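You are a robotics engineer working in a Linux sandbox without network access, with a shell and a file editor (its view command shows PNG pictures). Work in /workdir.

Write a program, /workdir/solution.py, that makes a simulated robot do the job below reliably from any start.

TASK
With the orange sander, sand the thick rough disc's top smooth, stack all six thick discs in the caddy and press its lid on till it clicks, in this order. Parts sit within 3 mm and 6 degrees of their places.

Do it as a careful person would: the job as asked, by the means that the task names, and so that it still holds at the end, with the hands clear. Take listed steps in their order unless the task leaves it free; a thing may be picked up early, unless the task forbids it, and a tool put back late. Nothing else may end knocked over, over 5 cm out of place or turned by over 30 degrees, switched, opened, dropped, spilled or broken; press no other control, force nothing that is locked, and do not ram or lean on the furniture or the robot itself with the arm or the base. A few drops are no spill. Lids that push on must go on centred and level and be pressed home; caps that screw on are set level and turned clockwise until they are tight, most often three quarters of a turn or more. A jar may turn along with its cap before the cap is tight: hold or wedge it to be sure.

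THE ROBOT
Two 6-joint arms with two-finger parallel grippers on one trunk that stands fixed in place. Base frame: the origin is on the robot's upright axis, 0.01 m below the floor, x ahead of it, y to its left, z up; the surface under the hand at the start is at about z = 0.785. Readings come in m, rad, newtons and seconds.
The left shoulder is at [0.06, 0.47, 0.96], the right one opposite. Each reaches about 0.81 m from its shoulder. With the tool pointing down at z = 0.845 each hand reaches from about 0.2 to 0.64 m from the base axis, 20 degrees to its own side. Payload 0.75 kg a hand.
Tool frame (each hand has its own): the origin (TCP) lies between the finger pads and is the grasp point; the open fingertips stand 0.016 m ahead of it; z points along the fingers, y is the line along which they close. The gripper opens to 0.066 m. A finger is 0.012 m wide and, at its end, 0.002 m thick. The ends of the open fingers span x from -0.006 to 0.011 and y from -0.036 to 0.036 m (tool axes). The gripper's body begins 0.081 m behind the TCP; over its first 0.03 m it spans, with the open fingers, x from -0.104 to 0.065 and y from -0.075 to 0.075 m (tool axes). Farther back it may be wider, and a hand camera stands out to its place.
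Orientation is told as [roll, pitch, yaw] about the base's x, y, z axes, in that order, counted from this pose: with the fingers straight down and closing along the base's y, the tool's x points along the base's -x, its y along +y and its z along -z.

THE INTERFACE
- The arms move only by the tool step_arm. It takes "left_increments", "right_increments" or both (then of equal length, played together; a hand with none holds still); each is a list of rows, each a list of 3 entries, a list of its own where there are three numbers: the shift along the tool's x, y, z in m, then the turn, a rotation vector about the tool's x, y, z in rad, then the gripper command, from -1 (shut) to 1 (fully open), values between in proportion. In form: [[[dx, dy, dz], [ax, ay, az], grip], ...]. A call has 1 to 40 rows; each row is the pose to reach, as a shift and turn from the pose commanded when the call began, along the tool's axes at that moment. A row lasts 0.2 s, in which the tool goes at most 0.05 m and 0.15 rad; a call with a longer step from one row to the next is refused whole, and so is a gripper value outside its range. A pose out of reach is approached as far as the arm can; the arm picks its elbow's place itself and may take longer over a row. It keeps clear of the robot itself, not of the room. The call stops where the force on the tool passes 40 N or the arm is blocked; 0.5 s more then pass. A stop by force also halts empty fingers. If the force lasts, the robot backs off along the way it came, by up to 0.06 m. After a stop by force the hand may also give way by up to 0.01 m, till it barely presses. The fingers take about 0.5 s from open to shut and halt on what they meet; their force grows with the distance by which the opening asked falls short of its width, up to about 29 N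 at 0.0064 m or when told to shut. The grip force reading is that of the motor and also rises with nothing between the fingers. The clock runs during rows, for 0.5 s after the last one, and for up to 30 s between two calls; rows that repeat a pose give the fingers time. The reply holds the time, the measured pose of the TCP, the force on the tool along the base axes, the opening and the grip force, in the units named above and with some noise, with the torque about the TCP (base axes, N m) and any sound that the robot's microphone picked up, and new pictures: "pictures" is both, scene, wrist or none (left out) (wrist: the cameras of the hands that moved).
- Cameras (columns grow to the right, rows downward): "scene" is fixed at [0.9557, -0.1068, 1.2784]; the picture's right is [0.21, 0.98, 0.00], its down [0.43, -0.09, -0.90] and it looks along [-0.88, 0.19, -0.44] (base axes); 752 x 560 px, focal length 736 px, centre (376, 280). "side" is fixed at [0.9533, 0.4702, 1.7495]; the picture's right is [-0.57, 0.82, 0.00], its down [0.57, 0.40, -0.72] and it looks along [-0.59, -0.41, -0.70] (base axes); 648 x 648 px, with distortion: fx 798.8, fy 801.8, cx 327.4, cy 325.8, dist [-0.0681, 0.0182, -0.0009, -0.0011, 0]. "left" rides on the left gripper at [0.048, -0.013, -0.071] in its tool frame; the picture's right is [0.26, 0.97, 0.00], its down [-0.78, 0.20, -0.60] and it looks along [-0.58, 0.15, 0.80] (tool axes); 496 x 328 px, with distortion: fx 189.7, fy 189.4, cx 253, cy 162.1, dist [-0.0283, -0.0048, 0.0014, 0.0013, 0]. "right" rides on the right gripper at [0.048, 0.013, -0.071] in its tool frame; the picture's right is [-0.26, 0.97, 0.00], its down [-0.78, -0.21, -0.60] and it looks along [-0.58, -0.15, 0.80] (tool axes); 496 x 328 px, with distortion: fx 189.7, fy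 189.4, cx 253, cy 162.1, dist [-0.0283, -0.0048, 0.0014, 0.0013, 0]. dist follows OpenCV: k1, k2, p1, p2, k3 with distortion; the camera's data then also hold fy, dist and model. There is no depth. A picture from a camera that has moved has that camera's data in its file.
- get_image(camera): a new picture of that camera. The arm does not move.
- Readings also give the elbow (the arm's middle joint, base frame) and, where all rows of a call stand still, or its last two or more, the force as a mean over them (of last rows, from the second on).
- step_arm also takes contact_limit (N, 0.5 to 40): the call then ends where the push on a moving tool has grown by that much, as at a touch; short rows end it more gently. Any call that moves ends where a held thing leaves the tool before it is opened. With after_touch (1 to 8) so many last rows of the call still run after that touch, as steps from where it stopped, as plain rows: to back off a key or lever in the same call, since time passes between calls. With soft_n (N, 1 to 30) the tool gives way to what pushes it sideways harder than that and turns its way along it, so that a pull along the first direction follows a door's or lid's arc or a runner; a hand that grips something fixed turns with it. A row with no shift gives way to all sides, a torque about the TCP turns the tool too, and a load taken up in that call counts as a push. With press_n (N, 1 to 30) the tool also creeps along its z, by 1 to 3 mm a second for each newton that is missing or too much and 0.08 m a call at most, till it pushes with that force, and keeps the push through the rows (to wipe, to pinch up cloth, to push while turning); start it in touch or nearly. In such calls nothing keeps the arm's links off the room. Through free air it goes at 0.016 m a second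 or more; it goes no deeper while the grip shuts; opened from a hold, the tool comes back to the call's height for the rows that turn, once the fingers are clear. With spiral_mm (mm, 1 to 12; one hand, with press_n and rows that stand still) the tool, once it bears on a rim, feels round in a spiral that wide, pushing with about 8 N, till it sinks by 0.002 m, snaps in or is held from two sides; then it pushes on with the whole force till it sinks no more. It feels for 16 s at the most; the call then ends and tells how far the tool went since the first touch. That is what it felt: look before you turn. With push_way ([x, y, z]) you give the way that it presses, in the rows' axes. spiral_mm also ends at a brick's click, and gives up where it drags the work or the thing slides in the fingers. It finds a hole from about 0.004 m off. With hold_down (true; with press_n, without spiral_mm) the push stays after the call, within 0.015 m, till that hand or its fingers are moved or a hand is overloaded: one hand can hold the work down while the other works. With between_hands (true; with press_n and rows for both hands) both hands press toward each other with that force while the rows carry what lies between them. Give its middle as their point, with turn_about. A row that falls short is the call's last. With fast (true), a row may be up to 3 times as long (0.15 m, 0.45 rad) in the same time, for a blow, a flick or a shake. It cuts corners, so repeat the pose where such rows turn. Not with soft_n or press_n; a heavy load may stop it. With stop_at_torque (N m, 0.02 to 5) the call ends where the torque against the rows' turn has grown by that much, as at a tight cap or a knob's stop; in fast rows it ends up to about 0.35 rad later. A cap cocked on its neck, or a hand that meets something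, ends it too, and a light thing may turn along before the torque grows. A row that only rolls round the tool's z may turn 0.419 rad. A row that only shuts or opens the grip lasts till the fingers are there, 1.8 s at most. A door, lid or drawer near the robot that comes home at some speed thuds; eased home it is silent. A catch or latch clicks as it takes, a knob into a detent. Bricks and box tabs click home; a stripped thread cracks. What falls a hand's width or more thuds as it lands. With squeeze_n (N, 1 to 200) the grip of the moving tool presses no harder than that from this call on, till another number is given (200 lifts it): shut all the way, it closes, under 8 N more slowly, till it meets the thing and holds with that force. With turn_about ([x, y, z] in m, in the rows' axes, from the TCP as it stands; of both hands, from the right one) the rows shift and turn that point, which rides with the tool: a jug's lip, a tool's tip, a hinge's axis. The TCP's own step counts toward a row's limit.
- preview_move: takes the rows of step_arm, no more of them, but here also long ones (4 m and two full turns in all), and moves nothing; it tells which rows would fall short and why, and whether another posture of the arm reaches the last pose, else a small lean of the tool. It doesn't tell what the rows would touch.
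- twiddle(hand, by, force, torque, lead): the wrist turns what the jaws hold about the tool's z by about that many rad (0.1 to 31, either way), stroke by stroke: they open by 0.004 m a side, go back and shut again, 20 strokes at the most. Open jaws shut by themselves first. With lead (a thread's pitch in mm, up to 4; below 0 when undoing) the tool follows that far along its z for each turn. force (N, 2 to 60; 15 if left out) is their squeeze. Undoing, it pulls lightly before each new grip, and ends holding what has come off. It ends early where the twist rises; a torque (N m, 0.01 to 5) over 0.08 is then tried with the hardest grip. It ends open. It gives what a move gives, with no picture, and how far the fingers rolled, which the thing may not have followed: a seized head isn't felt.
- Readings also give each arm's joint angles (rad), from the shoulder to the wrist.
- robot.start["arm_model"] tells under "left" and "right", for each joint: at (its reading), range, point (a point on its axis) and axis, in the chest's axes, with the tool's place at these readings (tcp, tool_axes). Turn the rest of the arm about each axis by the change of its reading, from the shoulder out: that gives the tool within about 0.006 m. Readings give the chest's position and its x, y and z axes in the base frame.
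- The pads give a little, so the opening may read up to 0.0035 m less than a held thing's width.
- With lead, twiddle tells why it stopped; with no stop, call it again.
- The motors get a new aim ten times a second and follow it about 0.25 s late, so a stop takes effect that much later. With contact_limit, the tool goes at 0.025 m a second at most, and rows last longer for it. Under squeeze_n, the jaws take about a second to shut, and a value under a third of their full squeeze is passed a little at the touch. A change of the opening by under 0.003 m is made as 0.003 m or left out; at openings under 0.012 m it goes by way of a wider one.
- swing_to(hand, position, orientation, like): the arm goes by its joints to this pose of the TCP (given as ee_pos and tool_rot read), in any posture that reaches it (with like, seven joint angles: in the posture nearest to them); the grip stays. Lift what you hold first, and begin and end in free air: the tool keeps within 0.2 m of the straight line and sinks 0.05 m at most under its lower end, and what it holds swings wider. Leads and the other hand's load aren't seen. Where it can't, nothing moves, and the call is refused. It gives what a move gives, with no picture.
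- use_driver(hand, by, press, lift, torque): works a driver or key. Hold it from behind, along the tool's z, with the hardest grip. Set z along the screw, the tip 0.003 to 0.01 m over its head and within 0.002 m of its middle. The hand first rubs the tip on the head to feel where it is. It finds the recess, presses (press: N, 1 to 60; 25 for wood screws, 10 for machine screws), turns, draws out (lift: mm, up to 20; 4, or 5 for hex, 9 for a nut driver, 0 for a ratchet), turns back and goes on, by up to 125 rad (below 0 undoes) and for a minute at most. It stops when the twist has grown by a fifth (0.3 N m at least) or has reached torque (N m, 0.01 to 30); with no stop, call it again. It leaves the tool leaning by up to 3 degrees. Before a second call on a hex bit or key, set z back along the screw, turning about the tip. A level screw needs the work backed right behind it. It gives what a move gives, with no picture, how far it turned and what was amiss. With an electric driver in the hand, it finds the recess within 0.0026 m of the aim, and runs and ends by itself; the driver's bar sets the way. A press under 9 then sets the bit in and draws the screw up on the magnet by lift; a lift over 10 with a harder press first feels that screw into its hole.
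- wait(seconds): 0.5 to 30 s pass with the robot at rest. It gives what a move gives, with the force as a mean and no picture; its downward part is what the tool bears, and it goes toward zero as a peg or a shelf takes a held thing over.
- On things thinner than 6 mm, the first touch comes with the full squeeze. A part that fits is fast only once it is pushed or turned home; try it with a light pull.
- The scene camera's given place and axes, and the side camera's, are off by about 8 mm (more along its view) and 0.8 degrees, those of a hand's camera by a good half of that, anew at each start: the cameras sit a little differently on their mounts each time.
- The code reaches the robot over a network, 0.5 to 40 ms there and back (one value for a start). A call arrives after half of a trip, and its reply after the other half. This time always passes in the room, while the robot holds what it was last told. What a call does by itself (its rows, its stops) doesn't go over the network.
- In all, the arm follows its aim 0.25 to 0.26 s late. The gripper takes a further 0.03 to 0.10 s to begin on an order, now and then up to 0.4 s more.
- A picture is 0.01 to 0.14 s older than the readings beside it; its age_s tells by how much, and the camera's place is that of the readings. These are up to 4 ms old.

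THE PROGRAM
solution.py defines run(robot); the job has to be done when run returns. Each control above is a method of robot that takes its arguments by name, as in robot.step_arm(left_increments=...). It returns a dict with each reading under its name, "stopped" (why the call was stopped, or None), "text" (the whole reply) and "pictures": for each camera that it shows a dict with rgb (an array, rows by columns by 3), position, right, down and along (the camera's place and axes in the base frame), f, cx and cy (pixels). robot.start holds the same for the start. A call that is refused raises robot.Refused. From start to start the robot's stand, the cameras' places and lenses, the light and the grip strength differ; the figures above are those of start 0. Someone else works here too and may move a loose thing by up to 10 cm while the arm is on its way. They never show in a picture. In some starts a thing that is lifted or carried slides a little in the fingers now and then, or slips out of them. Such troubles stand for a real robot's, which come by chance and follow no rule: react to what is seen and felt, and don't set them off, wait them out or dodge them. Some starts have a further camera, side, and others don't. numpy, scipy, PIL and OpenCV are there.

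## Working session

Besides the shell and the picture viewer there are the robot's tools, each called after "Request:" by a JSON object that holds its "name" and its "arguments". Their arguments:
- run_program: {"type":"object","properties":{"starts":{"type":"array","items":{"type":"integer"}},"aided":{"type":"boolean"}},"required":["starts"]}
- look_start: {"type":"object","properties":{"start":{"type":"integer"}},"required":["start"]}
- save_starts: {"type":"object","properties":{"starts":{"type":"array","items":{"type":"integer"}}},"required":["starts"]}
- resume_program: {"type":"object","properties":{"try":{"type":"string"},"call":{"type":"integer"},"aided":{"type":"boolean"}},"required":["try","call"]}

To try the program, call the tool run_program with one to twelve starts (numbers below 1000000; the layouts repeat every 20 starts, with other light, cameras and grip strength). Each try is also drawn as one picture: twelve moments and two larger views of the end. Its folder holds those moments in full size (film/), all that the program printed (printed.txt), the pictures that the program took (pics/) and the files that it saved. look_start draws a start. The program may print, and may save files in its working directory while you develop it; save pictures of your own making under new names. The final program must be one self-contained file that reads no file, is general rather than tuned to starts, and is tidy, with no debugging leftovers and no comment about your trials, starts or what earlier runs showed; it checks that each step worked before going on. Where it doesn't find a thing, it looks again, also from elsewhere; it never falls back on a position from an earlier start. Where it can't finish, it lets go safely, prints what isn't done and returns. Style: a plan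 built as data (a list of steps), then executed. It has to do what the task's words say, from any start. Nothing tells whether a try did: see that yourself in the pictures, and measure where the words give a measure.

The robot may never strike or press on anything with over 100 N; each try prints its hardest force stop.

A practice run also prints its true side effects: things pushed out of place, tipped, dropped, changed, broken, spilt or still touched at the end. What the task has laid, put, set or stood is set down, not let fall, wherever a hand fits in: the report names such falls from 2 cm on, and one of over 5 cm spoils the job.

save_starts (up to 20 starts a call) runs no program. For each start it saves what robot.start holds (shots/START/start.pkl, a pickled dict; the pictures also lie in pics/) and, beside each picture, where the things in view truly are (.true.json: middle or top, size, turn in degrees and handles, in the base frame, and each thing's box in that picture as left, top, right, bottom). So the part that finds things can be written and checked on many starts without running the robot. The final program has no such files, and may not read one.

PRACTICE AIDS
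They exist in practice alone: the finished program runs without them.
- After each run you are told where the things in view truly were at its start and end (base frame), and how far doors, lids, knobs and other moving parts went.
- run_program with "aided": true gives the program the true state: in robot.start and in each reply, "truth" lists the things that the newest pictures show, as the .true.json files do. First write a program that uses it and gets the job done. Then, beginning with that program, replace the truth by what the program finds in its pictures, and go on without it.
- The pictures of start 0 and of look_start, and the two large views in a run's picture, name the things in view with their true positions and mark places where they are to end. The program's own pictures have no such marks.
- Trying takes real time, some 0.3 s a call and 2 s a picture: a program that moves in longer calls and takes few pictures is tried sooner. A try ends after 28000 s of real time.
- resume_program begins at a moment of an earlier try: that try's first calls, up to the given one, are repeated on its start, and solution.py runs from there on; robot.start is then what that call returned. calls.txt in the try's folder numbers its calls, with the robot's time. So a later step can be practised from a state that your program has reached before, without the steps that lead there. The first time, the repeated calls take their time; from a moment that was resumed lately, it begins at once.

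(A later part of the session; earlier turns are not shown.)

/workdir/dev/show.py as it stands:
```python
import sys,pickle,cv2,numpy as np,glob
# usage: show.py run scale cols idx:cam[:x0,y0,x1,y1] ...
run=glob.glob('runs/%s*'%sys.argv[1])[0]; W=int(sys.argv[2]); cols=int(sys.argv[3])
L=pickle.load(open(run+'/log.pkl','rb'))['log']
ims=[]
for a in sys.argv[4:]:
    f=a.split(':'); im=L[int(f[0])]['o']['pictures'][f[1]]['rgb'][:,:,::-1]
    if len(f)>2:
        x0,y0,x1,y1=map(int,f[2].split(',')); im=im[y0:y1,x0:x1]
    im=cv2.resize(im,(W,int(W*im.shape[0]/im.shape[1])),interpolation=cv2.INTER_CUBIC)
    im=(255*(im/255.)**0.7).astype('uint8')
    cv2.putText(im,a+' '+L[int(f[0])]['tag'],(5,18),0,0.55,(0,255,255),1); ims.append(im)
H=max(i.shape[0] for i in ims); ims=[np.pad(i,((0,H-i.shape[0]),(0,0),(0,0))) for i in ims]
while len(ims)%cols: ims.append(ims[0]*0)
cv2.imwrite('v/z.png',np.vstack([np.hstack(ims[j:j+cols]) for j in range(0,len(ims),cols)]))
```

```bash
cd /workdir && cat src/a_geom.py src/b_vision.py
```

```text
import itertools

import cv2
import numpy as np
from scipy.spatial.transform import Rotation


class Trouble(Exception):
    """A step could not be done."""


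# --------------------------------------------------------------------------
# Poses: 4 x 4 matrices, lengths in millimetres
# --------------------------------------------------------------------------

UP = np.array([0.0, 0.0, 1.0])
inv = np.linalg.inv
norm = np.linalg.norm


def turn(vector):
    return Rotation.from_rotvec(vector).as_matrix()


def turn_of(matrix):
    return Rotation.from_matrix(matrix[:3, :3]).as_rotvec()


def pose(place=(0, 0, 0), axes=np.eye(3)):
    result = np.eye(4)
    result[:3, :3], result[:3, 3] = axes, place
    return result


def carry(frame, points):
    return np.asarray(points, float) @ frame[:3, :3].T + frame[:3, 3]


def nudged(frame, step):
    """The frame after a shift and a turn along its own axes."""
    return frame @ pose(step[:3], turn(step[3:]))


def step_between(first, second):
    relative = inv(first) @ second
    return np.r_[relative[:3, 3], turn_of(relative)]


def shifted(frame, by):
    return pose(by) @ frame


def slant(frame):
    """Angle between the frame's z axis and the vertical, in degrees."""
    return np.degrees(np.arccos(np.clip(frame[2, 2], -1, 1)))


def heading(frame):
    return np.arctan2(frame[1, 0], frame[0, 0])


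# --------------------------------------------------------------------------
# Solids: they give points on their edges and tell where rays enter them
# --------------------------------------------------------------------------

NOTHING, GREY, WOOD, PALE, BLACK = range(5)


def line(start, end, spacing=2.5):
    """Points along a straight edge, and the piece of edge that each stands for."""
    start, end = np.array(start, float), np.array(end, float)
    count = max(1, round(norm(end - start) / spacing))
    piece = (end - start) / count
    return start + np.outer(np.arange(count) + 0.5, piece), np.tile(piece, (count, 1))


def arc(x, y, z, radius, first=0.0, last=2 * np.pi):
    count = max(6, round(radius * (last - first) / 2.0))
    piece = (last - first) / count
    angle = first + piece * (np.arange(count) + 0.5)
    cos, sin = radius * np.cos(angle), radius * np.sin(angle)
    return np.c_[x + cos, y + sin, z + 0 * cos], piece * np.c_[-sin, cos, 0 * cos]


def cross_tube(origin, rays, radius):
    """Where rays enter and leave an endless upright tube (nan if they miss it)."""
    a = np.maximum(rays[:, 0] ** 2 + rays[:, 1] ** 2, 1e-12)
    b = rays[:, :2] @ origin[:2]
    square = b * b - a * (origin[:2] @ origin[:2] - radius ** 2)
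    root = np.sqrt(np.where(square > 0, square, np.nan))
    return (-b - root) / a, (-b + root) / a


def cross_slab(start, rays, low, high):
    rays = np.where(np.abs(rays) < 1e-9, 1e-9, rays)
    a, b = (low - start) / rays, (high - start) / rays
    return np.minimum(a, b), np.maximum(a, b)


def flank_angles(eye, radius):
    """Where an upright tube's outline lies, seen from the eye."""
    far = norm(eye[:2])
    if far <= radius:
        return []
    return [np.arctan2(eye[1], eye[0]) + side * np.arccos(radius / far) for side in (-1, 1)]


class Cylinder:
    def __init__(self, radius, low, high, x=0.0, y=0.0, top=WOOD):
        self.radius, self.low, self.high, self.top = radius, low, high, top
        self.foot = np.array([x, y, 0.0])

    def edges(self, eye):
        found = [arc(*self.foot[:2], z, self.radius) for z in (self.low, self.high)]
        for angle in flank_angles(eye - self.foot, self.radius):
            at = self.foot + self.radius * np.array([np.cos(angle), np.sin(angle), 0])
            found.append(line(at + self.low * UP, at + self.high * UP))
        return found

    def hit(self, eye, rays):
        side_in, side_out = cross_tube(eye - self.foot, rays, self.radius)
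        face_in, face_out = cross_slab(eye[2], rays[:, 2], self.low, self.high)
        enter = np.maximum(side_in, face_in)
        met = (enter < np.minimum(side_out, face_out)) & (enter > 0)
        return np.where(met, enter, np.inf), np.where(face_in > side_in, self.top, WOOD)


class Box:
    def __init__(self, low, high, top=WOOD, sides=WOOD, spacing=3.0):
        self.low, self.high = np.array(low, float), np.array(high, float)
        self.top, self.sides = top, sides
        corners = list(itertools.product(*zip(low, high)))
        self.lines = [line(a, b, spacing) for a, b in itertools.combinations(corners, 2)
                      if np.count_nonzero(np.subtract(a, b)) == 1]

    def edges(self, eye):
        return self.lines

    def hit(self, eye, rays):
        (x0, x1), (y0, y1), (z0, z1) = (cross_slab(eye[i], rays[:, i], self.low[i], self.high[i]) for i in range(3))
        enter = np.maximum(np.maximum(x0, y0), z0)
        met = (enter < np.minimum(np.minimum(x1, y1), z1)) & (enter > 0)
        return np.where(met, enter, np.inf), np.where(enter == z0, self.top, self.sides)


class SlottedTube:
    """An upright tube with two slots that face along x."""

    def __init__(self, inner, outer, low, high, half_slot):
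        self.inner, self.outer, self.low, self.high, self.half_slot = inner, outer, low, high, half_slot

    def edges(self, eye):
        found = []
        for first in (self.half_slot, np.pi + self.half_slot):
            last = first + np.pi - 2 * self.half_slot
            for radius in (self.inner, self.outer):
                found.append(arc(0, 0, self.high, radius, first, last))
                found += [self.upright(radius, angle) for angle in (first, last)]
        return found + [self.upright(self.outer, angle) for angle in flank_angles(eye, self.outer)]

    def upright(self, radius, angle):
        x, y = radius * np.cos(angle), radius * np.sin(angle)
        return line((x, y, self.low), (x, y, self.high))

    def hit(self, eye, rays):
        face_in, face_out = cross_slab(eye[2], rays[:, 2], self.low, self.high)
        outer_in, outer_out = cross_tube(eye, rays, self.outer)
        inner_in, inner_out = cross_tube(eye, rays, self.inner)
        nearest = np.full(len(rays), np.inf)
        for wall in (-1, 1):
            enter, leave = np.maximum(face_in, outer_in), np.minimum(face_out, outer_out)
            for end in (-1, 1):
                inward = np.array([end * np.sin(self.half_slot), wall * np.cos(self.half_slot), 0])
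                end_in, end_out = cross_slab(eye @ inward, rays @ inward, 0, 1e4)
                enter, leave = np.maximum(enter, end_in), np.minimum(leave, end_out)
            enter = np.where((inner_in < enter) & (enter < inner_out), inner_out, enter)
            nearest = np.minimum(nearest, np.where((enter < leave) & (enter > 0), enter, np.inf))
        return nearest, WOOD


class Finger:
    """A tapering finger in the tool frame, with the jaws shut."""

    TIP_Z, TIP_X, TIP_Y = 16.0, (-1.7, 8.0), (0.0, 2.3)
    BACK_EDGE, FACE_EDGE = (0.204, 0.432), (-0.363, 0.101)

    def __init__(self, side):
        self.mirror = np.array([1.0, side, 1.0])

    def edges(self, eye):
        far, near = (np.array([x, self.TIP_Y[0], self.TIP_Z]) for x in self.TIP_X)
        back = np.array([self.TIP_X[1], self.TIP_Y[1], self.TIP_Z])
        along_back, along_face = np.r_[self.BACK_EDGE, -1], np.r_[self.FACE_EDGE, -1]
        ends = np.array([(near - [1, 0, 0], far + [1, 0, 0]),
                         (back + 40 * along_back, back + 2 * along_back),
                         (far + 2 * along_face, far + 50 * along_face)]) * self.mirror
        return [line(*pair[::int(self.mirror[1])], 1.0) for pair in ends]

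    def hit(self, eye, rays):
        """The finger is taken a little larger than it is."""
        eye, rays = eye * self.mirror - self.TIP_Z * UP, rays * self.mirror
        faces = [((0, 0, 1), 0.8), ((0, 0, -1), 95),
                 ((1, 0, self.BACK_EDGE[0] + 0.02), self.TIP_X[1] + 0.8),
                 ((-1, 0, 0.02 - self.FACE_EDGE[0]), 0.8 - self.TIP_X[0]),
                 ((0, 1, self.BACK_EDGE[1] + 0.04), self.TIP_Y[1] + 0.8),
                 ((0, -1, 0.02 - self.FACE_EDGE[1]), 0.8 - self.TIP_Y[0])]
        enter, leave = np.zeros(len(rays)), np.full(len(rays), np.inf)
        for outward, limit in faces:
            face_in, face_out = cross_slab(eye @ outward, rays @ outward, -1e4, limit)
            enter, leave = np.maximum(enter, face_in), np.minimum(leave, face_out)
        return np.where(enter < leave, enter, np.inf), BLACK


# --------------------------------------------------------------------------
# Pictures: the solids' edges are matched to the edges that a camera sees
# --------------------------------------------------------------------------

BRIGHTNESS, WARMTH = 0, 1


class Part:
    """A rigid thing and where it is believed to be, in the board's frame."""

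    def __init__(self, name, solids, place=(0, 0, 0)):
        self.name, self.solids, self.pose = name, solids, pose(place)


def cast(parts, eye, rays):
    """For each ray: the distance to what it meets first, its look and the part's number."""
    depth = np.full(len(rays), np.inf)
    look, owner = np.full(len(rays), NOTHING), np.full(len(rays), -1)
    for number, part in enumerate(parts):
        own_eye, own_rays = carry(inv(part.pose), eye), rays @ part.pose[:3, :3]
        for solid in part.solids:
            distance, surface = solid.hit(own_eye, own_rays)
            nearer = distance < depth
            depth = np.where(nearer, distance, depth)
            look, owner = np.where(nearer, surface, look), np.where(nearer, number, owner)
    return depth, look, owner


class Outline:
    """Points on visible edges, each in the frame of its part."""

    def __init__(self, parts, owner, points, pieces, channel):
        self.parts, self.owner, self.points, self.pieces, self.channel = parts, owner, points, pieces, channel

    def only(self, keep):
        return Outline(self.parts, self.owner[keep], self.points[keep], self.pieces[keep], self.channel[keep])

    def of(self, part):
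        return self.owner == self.parts.index(part)

    def placed(self):
        frames = np.array([part.pose for part in self.parts])[self.owner]
        return (np.einsum("nij,nj->ni", frames[:, :3, :3], self.points) + frames[:, :3, 3],
                np.einsum("nij,nj->ni", frames[:, :3, :3], self.pieces))


class View:
    """One picture and its camera's pose in the board's frame."""

    def __init__(self, picture, camera_pose):
        self.pose = camera_pose
        self.rgb = np.asarray(picture["rgb"], np.float32)
        self.size = np.array(self.rgb.shape[1::-1])
        self.focal = np.array([picture["f"], picture.get("fy", picture["f"])], float)
        self.centre = np.array([picture["cx"], picture["cy"]], float) - 0.5
        self.lens = np.array(picture.get("dist", np.zeros(5)), float)
        red, green, blue = cv2.split(cv2.GaussianBlur(self.rgb, (0, 0), 0.7))
        self.channels = [0.5 * red + 0.4 * green + 0.1 * blue, 2 * (red - blue)]
        self.level = np.percentile(self.channels[BRIGHTNESS][::4, ::4], 85)

    def project(self, points):
        own = carry(inv(self.pose), points)
        flat = np.clip(own[..., :2] / np.maximum(own[..., 2:], 1e-3), -1.7, 1.7)
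        x, y = flat[..., 0], flat[..., 1]
        k1, k2, p1, p2, k3 = self.lens
        r2 = np.minimum(x * x + y * y, 3.5)
        swell = 1 + r2 * (k1 + r2 * (k2 + r2 * k3))
        bent = np.stack([x * swell + 2 * p1 * x * y + p2 * (r2 + 2 * x * x),
                         y * swell + 2 * p2 * x * y + p1 * (r2 + 2 * y * y)], -1)
        return bent * self.focal + self.centre

    def within(self, pixels, margin=4):
        return np.all((pixels > margin) & (pixels < self.size - 1 - margin), -1)

    def across(self, points, pieces):
        """Pixels of edge points, the way across the edge, the edge pieces' length in pixels,
        and how far a shift of each point moves its edge."""
        pixels = self.project(points)
        rates = np.stack([self.project(points + 0.1 * axis) - pixels for axis in np.eye(3)], -1) / 0.1
        along = np.einsum("nij,nj->ni", rates, pieces)
        length = np.maximum(norm(along, axis=1), 1e-9)
        normals = np.c_[along[:, 1], -along[:, 0]] / length[:, None]
        return pixels, normals, length, np.einsum("ni,nij->nj", normals, rates)

    def sample(self, image, pixels):
        return cv2.remap(image, pixels.astype(np.float32), None, cv2.INTER_LINEAR, borderMode=cv2.BORDER_REPLICATE)

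    def outline(self, parts):
        """The edges that should show clearly, turned so that their channel falls across them."""
        eye = self.pose[:3, 3]
        found = [(np.full(len(points), number), points, pieces)
                 for number, part in enumerate(parts) for solid in part.solids
                 for points, pieces in solid.edges(carry(inv(part.pose), eye))]
        owner, points, pieces = (np.concatenate(column) for column in zip(*found))
        edges = Outline(parts, owner, points, pieces, 0 * owner)
        edges = edges.only(self.within(self.project(edges.placed()[0])))
        points, pieces = edges.placed()
        rates = self.across(points, pieces)[3]
        one_pixel = rates / np.maximum(np.sum(rates ** 2, 1, keepdims=True), 1e-9)
        rays = np.concatenate([points + side * one_pixel - eye for side in (-2.2, -0.2, 0.2, 2.2)])
        depth, look, owner = (values.reshape(4, -1) for values in cast(parts, eye, rays))
        on_edge = (owner == edges.owner) & (np.abs(depth - 1) * norm(points - eye, axis=1) < 5)
        clear = (on_edge[1] | on_edge[2]) & (look[0] == look[1]) & (look[2] == look[3]) & (look[1] != look[2])
        foremost = np.maximum(look[1], look[2])
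        edges.channel = np.where(foremost == WOOD, WARMTH, BRIGHTNESS)
        edges.pieces = edges.pieces * np.where(look[1] > look[2], 1, -1)[:, None]
        return edges.only(clear & (foremost != BLACK))

    def contrast(self, pixels, normals, channel, reach):
        """How steeply each point's channel falls, every half pixel across its edge."""
        offsets = np.arange(-reach - 1, reach + 1.01, 0.5)
        spots = pixels[:, None] + offsets[:, None] * normals[:, None]
        along = np.c_[-normals[:, 1], normals[:, 0]][:, None]
        profiles = [sum(self.sample(image, spots + side * along) for side in (-1, 0, 1)) / 3 for image in self.channels]
        profile = np.choose(channel[:, None], profiles)
        return (profile[:, :-4] - profile[:, 4:]) / self.level

    def match(self, pixels, normals, channel, reach):
        """How far across each edge the picture's edge lies, and how clear it is (0 to 1)."""
        fall = self.contrast(pixels, normals, channel, reach)
        offsets = np.arange(-reach, reach + 0.01, 0.5)[1:-1]
        before, here, after = fall[:, :-2], fall[:, 1:-1], fall[:, 2:]
        merit = np.where((here >= before) & (here > after), here, 0) / (1 + (2 * offsets / reach) ** 2)
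        best = np.arange(len(fall)), merit.argmax(1)
        bend = np.minimum(before[best] - 2 * here[best] + after[best], -1e-6)
        found = offsets[best[1]] + np.clip(0.25 * (before[best] - after[best]) / bend, -0.5, 0.5)
        return found, np.clip((here[best] - 0.04) / 0.12, 0, 1) * (merit[best] > 0)

    def leverage(self, edges, movers):
        """How a nudge of each mover (this view or a part) moves the edges in the picture."""
        points, pieces = edges.placed()
        pixels, normals, length, rates = self.across(points, pieces)
        blocks = []
        for mover in movers:
            own_rates = rates @ mover.pose[:3, :3]
            block = np.c_[own_rates, np.cross(carry(inv(mover.pose), points), own_rates)]
            blocks.append(-block if mover is self else block * edges.of(mover)[:, None])
        return pixels, normals, np.minimum(length / 3, 1), np.hstack(blocks)

    def search(self, edges, mover, spread, reach):
        """Moves the mover to where its edges fit best; spread's columns span the likely nudges."""
        if len(edges.owner) < 8:
            return
        pixels, normals, weight, lever = self.leverage(edges, [mover])
        fall = np.clip(self.contrast(pixels, normals, edges.channel, reach) / 0.35, 0, 1).astype(np.float32)
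        lever, rows = lever @ spread, np.arange(len(fall))
        draws = np.random.default_rng(0).normal(size=(1200, spread.shape[1]))
        seeds = np.zeros((1, spread.shape[1]))
        for scale, blur in ((1.0, 5.0), (0.4, 3.0), (0.15, 1.5)):
            soft = cv2.GaussianBlur(fall, (0, 1), blur) * weight[:, None]
            tries = np.vstack([seeds, np.resize(seeds, draws.shape) + scale * draws])
            columns = np.clip(np.rint(2 * (tries @ lever.T + reach)).astype(int), 0, fall.shape[1] - 1)
            merit = soft[rows, columns].sum(1) / (1 + 0.01 * np.sum(tries ** 2, 1))
            seeds = tries[np.argsort(-merit)[:12]]
        mover.pose = nudged(mover.pose, spread @ seeds[0])

    def refine(self, edges, beliefs, reaches=(5, 3, 2)):
        """Fits the poses of the movers in beliefs, a dict of (expected pose, spread of nudges)."""
        if len(edges.owner) < 8:
            return
        movers = list(beliefs)
        stiffness = np.zeros((6 * len(movers),) * 2)
        for i, (_, spread) in enumerate(beliefs.values()):
            stiffness[6 * i:6 * i + 6, 6 * i:6 * i + 6] = inv(spread @ spread.T)
        for reach in reaches:
            pixels, normals, weight, lever = self.leverage(edges, movers)
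            found, clear = self.match(pixels, normals, edges.channel, reach)
            pull = np.concatenate([step_between(mover.pose, beliefs[mover][0]) for mover in movers])
            step = np.zeros(len(pull))
            for tolerance in (reach / 2, reach / 3, reach / 4, reach / 4):
                trust = weight * clear / (1 + ((found - lever @ step) / tolerance) ** 2) ** 1.5
                step = np.linalg.solve(lever.T * trust @ lever + stiffness, lever.T * trust @ found + stiffness @ pull)
            for i, mover in enumerate(movers):
                mover.pose = nudged(mover.pose, step[6 * i:6 * i + 6])

    def support(self, edges):
        """The share of these edges that the picture bears out."""
        if len(edges.owner) < 8:
            return 0.0
        pixels, normals, length, _ = self.across(*edges.placed())
        found, clear = self.match(pixels, normals, edges.channel, 3)
        return np.average((np.abs(found) < 1.2) & (clear > 0.3), weights=np.minimum(length, 3))


def stated_pose(picture):
    """The camera's pose in the base frame, as the robot states it."""
    axes = np.array([picture["right"], picture["down"], picture["along"]]).T
    return pose(1000 * np.array(picture["position"]), Rotation.from_matrix(axes).as_matrix())


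def spread_of(shift, degrees, pivot=(0, 0, 0)):
    """Likely nudges of a frame: shifts, and turns about a pivot."""
    spread = np.diag(np.r_[np.broadcast_to(shift, 3), np.radians(np.broadcast_to(degrees, 3))])
    spread[:3, 3:] = np.cross(pivot, spread[3:, 3:].T).T
    return spread
```

```bash
cd /workdir && cat src/c_bench.py src/d_hand.py
```

```text
# --------------------------------------------------------------------------
# The sanding board. Its frame: the origin on its top under the middle of the
# rails, x away from the robot, y along the rails, z up
# --------------------------------------------------------------------------

SURFACE_GUESS = 800.0
DISC_RADIUS, DISC_HEIGHT = 25.0, 6.0
RAIL_SEATS = [np.array([0.0, y, 8.0]) for y in (160, 80, 0, -80, -160)]
ROUGH_SEAT = np.array([-100.0, -35.0, 12.0])
CADDY_SEAT = np.array([-100.0, 105.0, 0.0])
LID_SEAT = np.array([-100.0, 200.0, 0.0])
SANDER_SEAT = np.array([-100.0, -175.0, 0.0])
CADDY_FLOOR, CADDY_HEIGHT = 5.0, 48.0
LID_PLUG = 6.0


def pegs(seat, offset, height):
    return [Cylinder(3.8, 0.5, height, seat[0] + x, seat[1] + y) for x in (-offset, offset) for y in (-offset, offset)]


def pale_rounds(view, height):
    """Where the picture shows disc-sized bright rounds, were they level at that height."""
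    camera = np.array([[view.focal[0], 0, view.centre[0]], [0, view.focal[1], view.centre[1]], [0, 0, 1]])
    bright = view.channels[BRIGHTNESS] * (view.channels[WARMTH] > 0.15 * view.channels[BRIGHTNESS])
    eye, found = view.pose[:3, 3], []
    for level in np.linspace(0.35, 0.9, 12) * np.percentile(bright, 99.8):
        for contour in cv2.findContours((bright > level).astype(np.uint8), cv2.RETR_LIST, cv2.CHAIN_APPROX_NONE)[0]:
            if not 40 < len(contour) < 600:
                continue
            flat = cv2.undistortPoints(contour.astype(np.float32), camera, view.lens)[:, 0]
            rays = np.c_[flat, np.ones(len(flat))] @ view.pose[:3, :3].T
            if rays[:, 2].max() > -0.1:
                continue
            rim = eye[:2] + rays[:, :2] * (height - eye[2]) / rays[:, 2:]
            middle = np.linalg.lstsq(np.c_[2 * rim, np.ones(len(rim))], np.sum(rim ** 2, 1), rcond=None)[0][:2]
            radii = norm(rim - middle, axis=1)
            is_new = all(norm(middle - other) > 15 for other in found)
            if is_new and abs(radii.mean() - DISC_RADIUS) < 5 and radii.std() < 1.8:
                found.append(middle)
    return np.reshape(found, (-1, 2))


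class Bench:
    """The board and everything on it."""

    def __init__(self):
        self.frame = None
        self.scene_pose = None
        self.board = Part("board", [
            Box((-157.6, -239.7, -18), (41.7, 239.7, -0.6), GREY, NOTHING, spacing=6.0),
            Box((-16.9, -199.7, 0), (-11.1, 199.7, 7.8)), Box((11.1, -199.7, 0), (16.9, 199.7, 7.8)),
            Cylinder(19.7, 0, 12, *ROUGH_SEAT[:2]), *pegs(ROUGH_SEAT, 20.85, 15.0), *pegs(CADDY_SEAT, 24.4, 6.6)])
        disc = [Cylinder(24.8, 0.3, 5.9, top=PALE)]
        self.rough = Part("rough disc", disc, ROUGH_SEAT)
        self.discs = [Part(f"sanded disc {i + 1}", disc, seat) for i, seat in enumerate(RAIL_SEATS)] + [self.rough]
        self.sander = Part("sander", [Box((-25.5, -42, 1), (25.5, 42, 29.5))], SANDER_SEAT)
        self.caddy = Part("caddy", [Cylinder(29.8, 0.5, 4.7), SlottedTube(26.5, 29.7, 4.7, 47.8, np.radians(33))], CADDY_SEAT)
        self.lid = Part("lid", [Cylinder(25.5, 1.5, 6.6), Cylinder(29.9, 6.6, 10.1), Cylinder(9.7, 10.1, 26)], LID_SEAT)
        self.parts = [self.board, self.sander, self.caddy, self.lid, *self.discs]

    def frames_shown(self, view):
        """Poses of the board in the base frame that would put its discs on the rounds in the picture."""
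        eye = view.pose[:3, 3]
        rounds = (pale_rounds(view, SURFACE_GUESS) - eye[:2]) @ [1, 1j]
        seats = np.array([disc.pose[:2, 3] for disc in self.discs]) @ [1, 1j]
        found = {}
        for a, b in itertools.permutations(rounds, 2):
            for i, j in itertools.combinations(range(len(RAIL_SEATS)), 2):
                factor = (b - a) / (seats[j] - seats[i])
                gaps = np.abs((a + factor * (seats - seats[i]))[:, None] - rounds)
                pairs = tuple(np.where(gaps.min(1) < 18, gaps.argmin(1), -1))
                if abs(abs(factor) - 1) < 0.2 and pairs.count(-1) <= 2 and j - i > found.get(pairs, (0,))[0]:
                    origin = a - factor * seats[i]
                    top = eye + np.array([origin.real, origin.imag, SURFACE_GUESS - eye[2]]) / abs(factor)
                    found[pairs] = j - i, pose(top - (RAIL_SEATS[0][2] + DISC_HEIGHT) * UP, turn(np.angle(factor) * UP))
        return [found[pairs][1] for pairs in sorted(found, key=lambda pairs: pairs.count(-1))[:6]]

    def find(self, picture):
        """Looks for the board; gives the camera's pose in the board's frame, or None."""
        stated = stated_pose(picture)
        view = View(picture, stated)
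        for frame in self.frames_shown(view):
            view.pose = guess = inv(frame) @ stated
            spread = spread_of((3, 3, 8), 1.0, inv(guess)[:3, 3])
            view.search(view.outline(self.parts), view, spread, 20)
            edges = view.outline(self.parts)
            view.refine(edges, {view: (guess, spread)}, (8, 5, 3, 2))
            if view.support(edges) > 0.7:
                frame = stated @ inv(view.pose)
                self.frame = pose(frame[:3, 3], turn(heading(frame) * UP))
                return view.pose
        return None


# --------------------------------------------------------------------------
# The arms
# --------------------------------------------------------------------------

FINGERS_DOWN = np.diag([-1.0, 1.0, -1.0])
TIPS = pose((3.0, 0.0, Finger.TIP_Z))
WIDE_OPEN = 66.0
JOINTS = [0, 1, 3, 4, 5, 6]


class Linkage:
    """An arm's kinematics in the base frame."""

    def __init__(self, start, side):
        model = start["arm_model"][side]
        chest = pose(1000 * np.array(start["chest position"]))
        self.zero = np.array(model["at"])[JOINTS]
        self.points = carry(chest, 1000 * np.array(model["point"])[JOINTS])
        self.axes = np.array([axis / norm(axis) for axis in np.array(model["axis"])[JOINTS]])
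        tool_axes = Rotation.from_matrix(np.transpose(model["tool_axes"])).as_matrix()
        self.tool = chest @ pose(1000 * np.array(model["tcp"]), tool_axes)
        self.shoulder, elbow, wrist = self.points[[1, 2, 4]]
        self.length = norm(elbow - self.shoulder) + norm(wrist - elbow)
        self.wrist = carry(inv(self.tool), wrist)

    def forward(self, joints):
        """The tool's pose, and its rate of change with each joint."""
        moved, points, axes = np.eye(4), [], []
        for point, axis, rotation in zip(self.points, self.axes, turn(self.axes * (joints - self.zero)[:, None])):
            points.append(carry(moved, point))
            axes.append(moved[:3, :3] @ axis)
            moved = moved @ pose(point - rotation @ point, rotation)
        tool = moved @ self.tool
        return tool, np.c_[np.cross(axes, tool[:3, 3] - points), axes].T

    def inverse(self, goal, joints):
        for _ in range(20):
            tool, rates = self.forward(joints)
            miss = np.r_[goal[:3, 3] - tool[:3, 3], turn_of(goal @ inv(tool))]
            step = np.linalg.solve(rates.T @ rates + 1e-4 * np.eye(6), rates.T @ miss)
            joints = joints + step / max(1, np.abs(step).max() / 0.25)
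            if norm(step) < 1e-4:
                break
        return joints

    def stretch(self, tool):
        """The way from the shoulder to the wrist."""
        return carry(tool, self.wrist) - self.shoulder

    def in_reach(self, tool):
        stretch = self.stretch(tool)
        return shifted(tool, stretch * min(0, (self.length - 5) / norm(stretch) - 1))

    def friction_lag(self, tool):
        """How far each joint stays behind its aim (rad), going backward and going forward."""
        out = norm(self.stretch(tool)[:2]) / 1000
        return np.array([[-3, -8 - 78 * out, -12.5, -3, -5.5, -3.5], [4, 15 - 42 * out, 2, 3, 5, 4]]) / 1000


class Hand:
    """Moves a pair of fingertips in the board's frame. The hand's camera tells where they truly are."""

    def __init__(self, robot, side, bench):
        self.robot, self.side, self.bench = robot, side, bench
        self.outward = 1 if side == "left" else -1
        self.linkage = Linkage(robot.start, side)
        self.read(robot.start)
        self.mount = inv(self.reading) @ stated_pose(robot.start["pictures"][side])
        self.fingers = [Part("finger", [Finger(-1)]), Part("finger", [Finger(1)])]
        self.aim, self.aim_known = self.reading, False
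        self.forward = np.zeros(6, bool)
        self.extra_lag = np.zeros((2, 6))
        self.place_error, self.turn_error = np.zeros(3), np.eye(3)
        self.jaws = WIDE_OPEN
        self.held, self.grip = None, np.eye(4)

    def read(self, reply):
        self.reply = reply
        axes = Rotation.from_euler("xyz", reply[self.side + "_tool_rot"]).as_matrix() @ FINGERS_DOWN
        self.reading = pose(1000 * np.array(reply[self.side + "_ee_pos"]), axes)
        self.joints = self.linkage.inverse(self.reading, np.array(reply[self.side + "_joint angles"])[JOINTS])
        self.opening = 1000 * reply[self.side + "_opening"]
        self.force = np.array(reply[self.side + "_wrist_force"])

    @property
    def tips(self):
        stated = inv(self.bench.frame) @ self.reading @ TIPS
        return pose(stated[:3, 3] + self.place_error, self.turn_error @ stated[:3, :3])

    def reading_for(self, tips):
        return self.bench.frame @ pose(tips[:3, 3] - self.place_error, self.turn_error.T @ tips[:3, :3]) @ inv(TIPS)

    def axes(self, lean=0.0, twist=0.0):
        """Fingers down and closing across the rails, the wrist leaning (degrees) to the arm's own side."""
        return turn((twist - self.outward * np.pi / 2) * UP) @ turn([0, -np.radians(lean), 0]) @ FINGERS_DOWN

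    def reaches(self, tips):
        return norm(self.linkage.stretch(self.reading_for(tips))) < self.linkage.length - 18

    def swing(self, tool):
        """Goes to a pose in the base frame, after which the arm's aim is known exactly."""
        angles = Rotation.from_matrix(tool[:3, :3] @ FINGERS_DOWN).as_euler("xyz")
        self.read(self.robot.swing_to(hand=self.side, position=(tool[:3, 3] / 1000).tolist(),
                                      orientation=angles.tolist(), like=list(self.reply[self.side + "_joint angles"])))
        self.aim, self.aim_known = tool, True

    def play(self, aims, picture=False, **options):
        """Sends aims in the base frame as rows. Tells whether they ran to their end."""
        steps, last = [], self.aim
        for aim in aims:
            step = step_between(last, aim)
            count = int(max(norm(step[:3]) / 48, norm(step[3:]) / 0.145)) + 1
            steps += [nudged(last, step * (i + 1) / count) for i in range(count)]
            last = aim
        while steps:
            batch, steps = steps[:40], steps[40:]
            rows = [[(step[:3] / 1000).tolist(), step[3:].tolist(), 2 * self.jaws / WIDE_OPEN - 1]
                    for step in (step_between(self.aim, aim).round(6) for aim in batch)]
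            options["pictures"] = "wrist" if picture and not steps else "none"
            self.read(self.robot.step_arm(**{self.side + "_increments": rows}, **options))
            self.aim = batch[-1]
            if self.reply["stopped"]:
                self.aim, self.aim_known = self.reading, False
                return False
        return True

    def follow(self, path, settle=1, free=True, **options):
        """Leads the tips through the poses, each joint aimed ahead by as much as its friction holds it back."""
        goal = expected = self.joints
        aim = self.linkage.inverse(self.aim, self.joints)
        aims, moved, columns = [], np.zeros(6, bool), np.arange(6)
        for tips in path:
            tool = self.linkage.in_reach(self.reading_for(tips))
            goal = self.linkage.inverse(tool, goal)
            moving = np.abs(goal - expected) > np.where((goal > expected) == self.forward, 0.0003, 0.001)
            self.forward = np.where(moving, goal > expected, self.forward)
            lag = (self.linkage.friction_lag(tool) + self.extra_lag)[1 * self.forward, columns]
            expected, aim = np.where(moving, goal, expected), np.where(moving, goal + lag, aim)
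            moved |= moving
            aims.append(self.linkage.forward(aim)[0])
        finished = self.play(aims + aims[-1:] * settle, **options)
        if finished and free:
            self.extra_lag[1 * self.forward, columns] += 0.35 * moved * np.clip(expected - self.joints, -0.012, 0.012)
        return finished

    def way(self, *corners, pace=35.0):
        """Poses along straight lines from the tips through the corners, at most pace apart."""
        path = [self.tips]
        for corner in corners:
            start, step = path[-1], step_between(path[-1], corner)
            count = int(max(norm(step[:3]) / pace, norm(step[3:]) / 0.12)) + 1
            path += [nudged(start, step * (i + 1) / count) for i in range(count)]
        return path[1:]

    def go(self, *corners, pace=35.0, **options):
        return self.follow(self.way(*corners, pace=pace), **options)

    def set_jaws(self, opening, **options):
        self.jaws = opening
        self.play([self.aim] * 3, **options)

    def picture(self):
        if self.side not in (self.reply.get("pictures") or {}):
            self.reply = {**self.reply, "pictures": self.robot.get_image(camera=self.side)["pictures"]}
        return self.reply["pictures"][self.side]

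    def calibrate(self):
        """Finds how the camera sits on the hand from the fingers' outlines at several openings."""
        views, edges = [], []
        for number, opening in enumerate((WIDE_OPEN, 20.0, 44.0)):
            self.set_jaws(opening, picture=True)
            views.append(View(self.picture(), self.mount))
            edges += [(points + [0, side * self.opening / 2, 0], pieces, np.full(len(points), number))
                      for side in (-1, 1) for points, pieces in Finger(side).edges(None)]
        self.jaws = WIDE_OPEN
        points, pieces, channel = (np.concatenate(column) for column in zip(*edges))
        edges = Outline([Part("fingers", [])], 0 * channel, points, pieces, channel)
        view, spread = views[0], spread_of((4, 4, 7), 0.4)
        view.channels = [each.channels[BRIGHTNESS] for each in views]
        view.search(edges, view, spread, 45)
        view.search(edges, view, 0.4 * spread, 20)
        view.refine(edges, {view: (self.mount, spread)}, (8, 5, 3, 2))
        if view.support(edges) < 0.5:
            return False
        self.mount = view.pose
        return True

    def outline(self, view):
        tool = view.pose @ inv(self.mount)
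        for side, finger in zip((-1, 1), self.fingers):
            finger.pose = tool @ pose((0, side * self.opening / 2, 0))
        if self.held:
            self.held.pose = tool @ TIPS @ self.grip
        return view.outline(self.bench.parts + self.fingers)

    def scenery(self, view):
        edges = self.outline(view)
        return edges.only(~edges.of(self.held)) if self.held else edges

    def look(self):
        """Corrects the belief about the hand's pose from its camera; gives the view, or None."""
        expected = self.tips @ inv(TIPS) @ self.mount
        view = View(self.picture(), expected)
        pivot = (inv(self.mount) @ TIPS)[:3, 3]
        loose = spread_of(10, 3, pivot)
        best, best_support = expected, 0.0
        for scales in ((0.2,), (0.6, 0.2), (1.0, 0.5, 0.2)):
            view.pose = expected
            for scale in scales:
                edges = self.scenery(view)
                view.search(edges, view, scale * loose, round(10 + 45 * scale))
            view.refine(edges, {view: (expected, loose)}, (6, 4))
            edges = self.scenery(view)
            view.refine(edges, {view: (expected, loose)}, (4, 3, 2))
            support = view.support(edges)
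            if support > best_support + 0.03:
                best, best_support = view.pose, support
            if best_support > 0.75:
                break
        if best_support < 0.5:
            return None
        view.pose = best
        seen, believed = view.pose @ inv(self.mount) @ TIPS, self.tips
        self.place_error = self.place_error + seen[:3, 3] - believed[:3, 3]
        self.turn_error = turn(turn_of(seen[:3, :3] @ believed[:3, :3].T @ self.turn_error))
        return view
```

```bash
cd /workdir && python3 dev/show.py 006 480 3 20:right 38:right 56:right 21:scene:290,380,400,450 39:scene:290,380,400,450 57:scene:290,380,400,450; cat runs/006_start5/printed.txt | tail -30 | cut -c1-260
```

```text
#8  [-100.0 -175.0   45.0] read [-0.8 -0.5 -0.5] seen [-0.5 -0.6 -0.2] [-0.2  0.1  0.1] F [1.6 0.5 1.7] True
#9  [-100.0 -175.0   25.0] read [-0.1 -1.0 -0.5] seen [-0.4 -1.0 -0.5] [-0.1  0.1  0.1] F [ 1.2 -0.2  1.2] True
#10  [-100.0 -175.0   13.0] read [-0.1 -0.6 -0.7] seen [ 0.0 -0.7 -0.8] [-0.1  0.0  0.1] F [1.2 0.7 1.3] True
#12  [-100.0 -175.0   55.0] read [-0.2 -0.1  1.0] seen [-0.4  0.1  1.0] [-0.2 -0.2  0.1] F [-0.5 -0.9 -2.6] True
#12 [(array([-100.5, -174.1,   60.0]), -93.0, 0)]
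#15 press 11.8 [-100.0  -35.0   24.8] read [0.5 1.5 4.6] seen [0.2 1.4 4.2] [ 0.5 -0.3 -0.0] F [-0.5 -0.5 17.0] True
#16 [-99.2 -59.7  29.3] [2.8 4.3 1.9] [(array([-99.0, -59.9,  34.0]), -93.0, 0)] [(array([-100.3,  -35.9,   15.0]), -95.0, 180)]
#17 [-97.7  -7.8  28.7] [-2.2 -5.6  4.5] [(array([-97.9,  -7.7,  33.0]), -93.0, 1)] [(array([-100.4,  -33.9,   15.0]), -97.0, 179)]
#18 [-100.0  -59.5   29.1] [1.5 2.8 1.5] [(array([-100.0,  -58.9,   34.0]), -93.0, 0)] [(array([-100.3,  -35.9,   15.0]), -98.0, 180)]
#21 check [(array([-100.4,  -34.9,   15.0]), -98.0, 180)]
#24 press 10.9 [-100.0  -35.0   23.9] read [0.7 1.1 5.1] seen [0.4 1.2 4.9] [0.5 0.0 0.0] F [-1.4 -0.7 13.3] True
#25 [-99.2 -58.6  28.9] [2.8 4.3 1.9] [(array([-99.0, -58.9,  34.0]), -93.0, 0)] [(array([-100.3,  -35.9,   15.0]), -100.0, 180)]
#26 [-97.7  -8.0  28.4] [-2.6 -6.5  5.0] [(array([-97.9,  -7.7,  33.0]), -93.0, 1)] [(array([-100.4,  -33.9,   15.0]), -102.0, 179)]
#27 [-100.2  -59.4   28.8] [2.5 3.0 1.3] [(array([-100.0,  -58.9,   34.0]), -93.0, 0)] [(array([-100.3,  -35.9,   15.0]), -103.0, 180)]
#30 check [(array([-100.4,  -34.9,   15.0]), -103.0, 180)]
#33 press 10.3 [-100.0  -35.0   23.3] read [0.9 1.7 5.2] seen [0.4 1.4 5.1] [ 0.2 -0.2 -0.1] F [-0.9 -0.9 16.5] True
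#34 [-99.0 -58.7  28.5] [1.9 4.9 2.5] [(array([-99.0, -58.9,  34.0]), -93.0, 0)] [(array([-100.3,  -35.9,   15.0]), -103.0, 180)]
#35 [-97.6  -8.8  27.9] [-2.5 -6.4  6.0] [(array([-97.9,  -8.7,  33.0]), -93.0, 1)] [(array([-100.4,  -33.9,   15.0]), -105.0, 179)]
#36 [-100.3  -59.9   28.3] [2.5 4.2 3.1] [(array([-100.0,  -59.9,   34.0]), -93.0, 0)] [(array([-100.3,  -35.9,   15.0]), -105.0, 180)]
#39 check [(array([-100.4,  -33.9,   15.0]), -105.0, 180)]
#42 press 10.1 [-100.0  -35.0   23.1] read [0.6 0.9 5.0] seen [0.5 0.8 5.2] [ 0.0 -0.1  0.1] F [-2.0 -2.0  6.9] True
#43 [-98.6 -58.8  28.3] [2.2 4.1 2.6] [(array([-98.0, -58.8,  34.0]), -93.0, 0)] [(array([-100.3,  -35.9,   15.0]), -105.0, 180)]
#44 [-97.1  -7.7  27.8] [-3.0 -5.8  5.7] [(array([-96.9,  -7.7,  33.0]), -93.0, 1)] [(array([-100.4,  -33.9,   15.0]), -106.0, 179)]
#45 [-99.0 -59.1  28.1] [3.0 5.1 2.9] [(array([-99.0, -58.9,  34.0]), -93.0, 0)] [(array([-100.3,  -35.9,   15.0]), -106.0, 180)]
#48 check [(array([-100.4,  -33.9,   15.0]), -105.0, 180)]
#51 press 9.7 [-100.0  -35.0   22.7] read [1.0 0.7 5.1] seen [1.0 0.5 5.3] [ 0.3 -0.1  0.1] F [-0.8 -1.6  9.0] True
#52 [-99.3 -58.5  27.9] [1.9 5.2 3.4] [(array([-99.0, -58.9,  34.0]), -93.0, 0)] [(array([-100.3,  -35.9,   15.0]), -107.0, 180)]
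#53 [-97.4  -7.9  27.5] [-2.0 -5.3  5.5] [(array([-96.9,  -7.7,  33.0]), -93.0, 1)] [(array([-100.4,  -33.9,   15.0]), -106.0, 179)]
#54 [-98.3 -59.3  27.8] [2.7 5.5 1.8] [(array([-98.0, -58.8,  34.0]), -93.0, 0)] [(array([-100.3,  -35.9,   15.0]), -107.0, 180)]
#57 check [(array([-100.4,  -34.9,   15.0]), -107.0, 180)]
```

View /workdir/v/z.png

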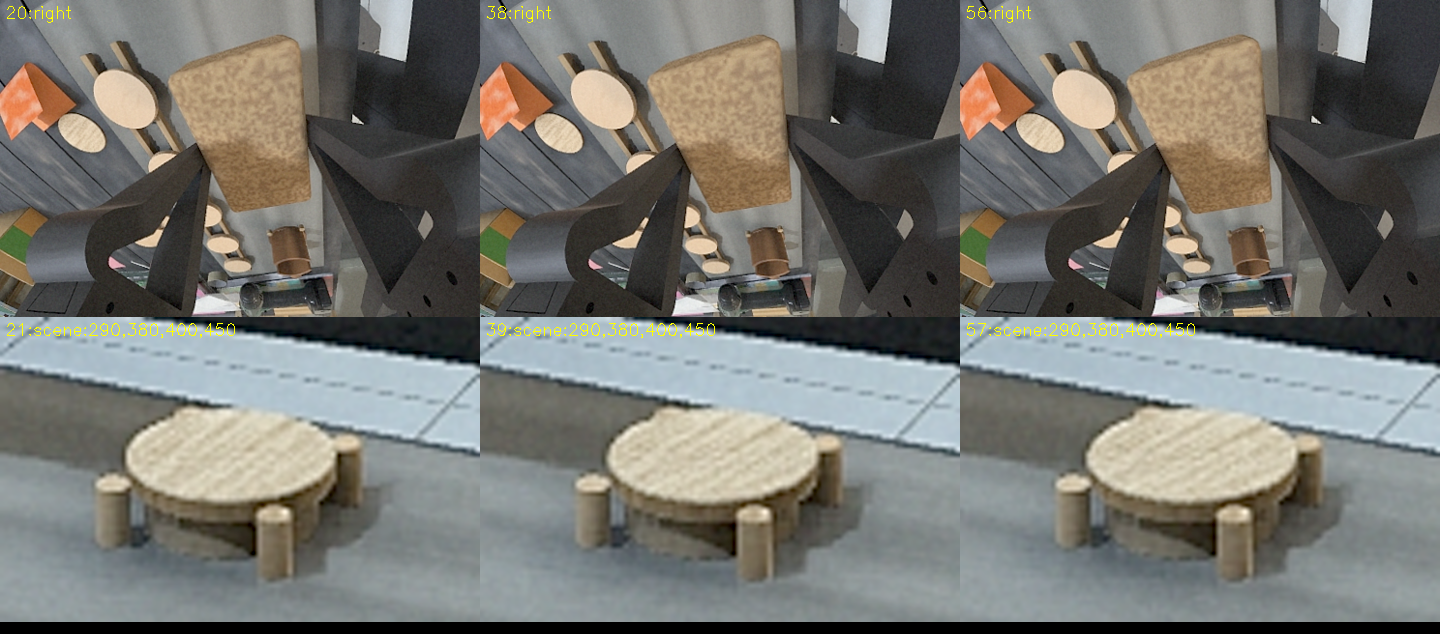

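```bash
cd /workdir && ls -R runs/006_start5 | head -60; python3 - <<'E'
import pickle,cv2,numpy as np
D=pickle.load(open('runs/006_start5/log.pkl','rb'))
ims=[D['start']['pictures']['scene']['rgb']]+[D['log'][i]['o']['pictures']['scene']['rgb'] for i in (21,57)]
out=[cv2.resize(im[385:440,305:385,::-1],None,fx=8,fy=8,interpolation=cv2.INTER_CUBIC) for im in ims]
out2=[cv2.resize(ims[0][360:470,130:290,::-1],None,fx=4,fy=4,interpolation=cv2.INTER_CUBIC)]
cv2.imwrite('v/z.png',np.vstack([np.hstack(out[:2]),np.hstack([out[2],out2[0]])]))
for t in D['start']['truth']: print(t)
print(D['log'][17]['o']['text'])
E
```

```text
runs/006_start5:
calls.txt
film
film.png
log.pkl
pics
printed.txt
solution.py

runs/006_start5/film:
00_0s.png
01_13s.png
02_35s.png
03_53s.png
04_70s.png
05_87s.png
06_105s.png
07_122s.png
08_140s.png
09_157s.png
10_192s.png
11_195s.png

runs/006_start5/pics:
000_left.json
000_left.png
000_right.json
000_right.png
000_scene.json
000_scene.png
000_side.json
000_side.png
005_right.json
005_right.png
006_right.json
006_right.png
007_right.json
007_right.png
008_right.json
008_right.png
010_right.json
010_right.png
011_right.json
011_right.png
012_right.json
012_right.png
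013_right.json
013_right.png
015_right.json
015_right.png
016_right.json
016_right.png
017_right.json
017_right.png
018_right.json
018_right.png
020_right.json
020_right.png
021_right.json
021_right.png
{'name': 'orange sander', 'centre': [0.313, -0.257, 0.804], 'size': [0.085, 0.052, 0.031], 'yaw': -93.0, 'tilt': 0, 'foot_top_z': [0.788, 0.819]}
{'name': 'thick rough disc', 'centre': [0.321, -0.117, 0.803], 'size': [0.05, 0.05, 0.006], 'yaw': -93.0, 'tilt': 180, 'foot_top_z': [0.8, 0.806]}
{'name': 'thick sanded disc', 'centre': [0.432, 0.072, 0.799], 'size': [0.05, 0.05, 0.006], 'yaw': -93.0, 'tilt': 0, 'foot_top_z': [0.796, 0.802]}
{'name': 'thick sanded disc', 'centre': [0.428, -0.008, 0.799], 'size': [0.05, 0.05, 0.006], 'yaw': -56.0, 'tilt': 0, 'foot_top_z': [0.796, 0.802]}
{'name': 'thick sanded disc', 'centre': [0.423, -0.088, 0.799], 'size': [0.05, 0.05, 0.006], 'yaw': -19.0, 'tilt': 0, 'foot_top_z': [0.796, 0.802]}
{'name': 'thick sanded disc', 'centre': [0.419, -0.168, 0.799], 'size': [0.05, 0.05, 0.006], 'yaw': 18.0, 'tilt': 0, 'foot_top_z': [0.796, 0.802]}
{'name': 'thick sanded disc', 'centre': [0.414, -0.247, 0.799], 'size': [0.05, 0.05, 0.006], 'yaw': 55.0, 'tilt': 0, 'foot_top_z': [0.796, 0.802]}
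{'name': 'caddy lid', 'centre': [0.334, 0.118, 0.802], 'size': [0.06, 0.06, 0.027], 'yaw': -93.0, 'tilt': 0, 'foot_top_z': [0.788, 0.815]}
{'name': 'disc caddy', 'centre': [0.329, 0.023, 0.812], 'size': [0.06, 0.06, 0.048], 'yaw': -93.0, 'tilt': 0, 'foot_top_z': [0.788, 0.836]}
{'name': 'sanding board', 'centre': [0.365, -0.084, 0.787], 'size': [0.48, 0.2, 0.034], 'yaw': -93.0, 'tilt': 0, 'foot_top_z': [0.77, 0.804]}
{'name': 'drill battery', 'centre': [0.298, 0.3, 0.806], 'size': [0.097, 0.056, 0.03], 'yaw': -93.0, 'tilt': 91, 'foot_top_z': [0.778, 0.834]}
{'name': 'cordless drill', 'centre': [0.39, 0.265, 0.809], 'size': [0.16, 0.059, 0.208], 'yaw': -93.0, 'tilt': 91, 'foot_top_z': [0.779, 0.84], 'handles': [[0.375, 0.263, 0.807]]}
{'name': 'drill trigger', 'centre': [0.421, 0.292, 0.807], 'handles': [[0.422, 0.3, 0.807]], 'moves': 'slides', 'axis': [-0.06, -1.0, 0.0], 'now': -0.0, 'shut_open': [0.0, 0.008]}
{'name': 'wooden blank', 'centre': [0.508, -0.23, 0.772], 'size': [0.05, 0.05, 0.003], 'yaw': -73.0, 'tilt': 0, 'foot_top_z': [0.77, 0.773]}
{'name': 'wooden blank', 'centre': [0.451, -0.419, 0.825], 'size': [0.05, 0.05, 0.003], 'yaw': 6.0, 'tilt': 42, 'foot_top_z': [0.801, 0.848]}
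{'name': 'wooden blank', 'centre': [0.439, -0.419, 0.816], 'size': [0.05, 0.05, 0.003], 'yaw': 93.0, 'tilt': 42, 'foot_top_z': [0.793, 0.838]}
time: 44.0
left_ee_pos: [0.3015, 0.3994, 1.0447]
left_tool_rot: [-0.023, 0.007, -1.571]
left_wrist_force: [1.3, -1.1, 0.6]
left_moment: [0.02, 0.04, 0.0]
left_opening: 0.0659
left_gripper_force: 0.1
left_joint angles: [0.284, -0.337, 0.0, 1.969, -0.002, 1.532, -1.286]
left_elbow: [0.019, 0.4819, 1.263]
right_ee_pos: [0.324, -0.0836, 0.8336]
right_tool_rot: [0.007, -0.028, 1.463]
right_wrist_force: [-2.2, -5.6, 4.5]
right_moment: [-0.1, -0.04, -0.02]
right_opening: 0.0502
right_gripper_force: 23.1
right_joint angles: [0.963, 0.543, 0.0, 1.564, 0.021, 1.016, -0.511]
right_elbow: [0.1771, -0.301, 1.186]
right joints allow a turn about the tool's z of: [3.491, -2.443]
chest position: [-0.0002, 0.0001, 0.9599]
chest axes: [[1.0, 0.0, 0.0001], [0.0, 1.0, 0.0], [-0.0001, 0.0, 1.0]]
```

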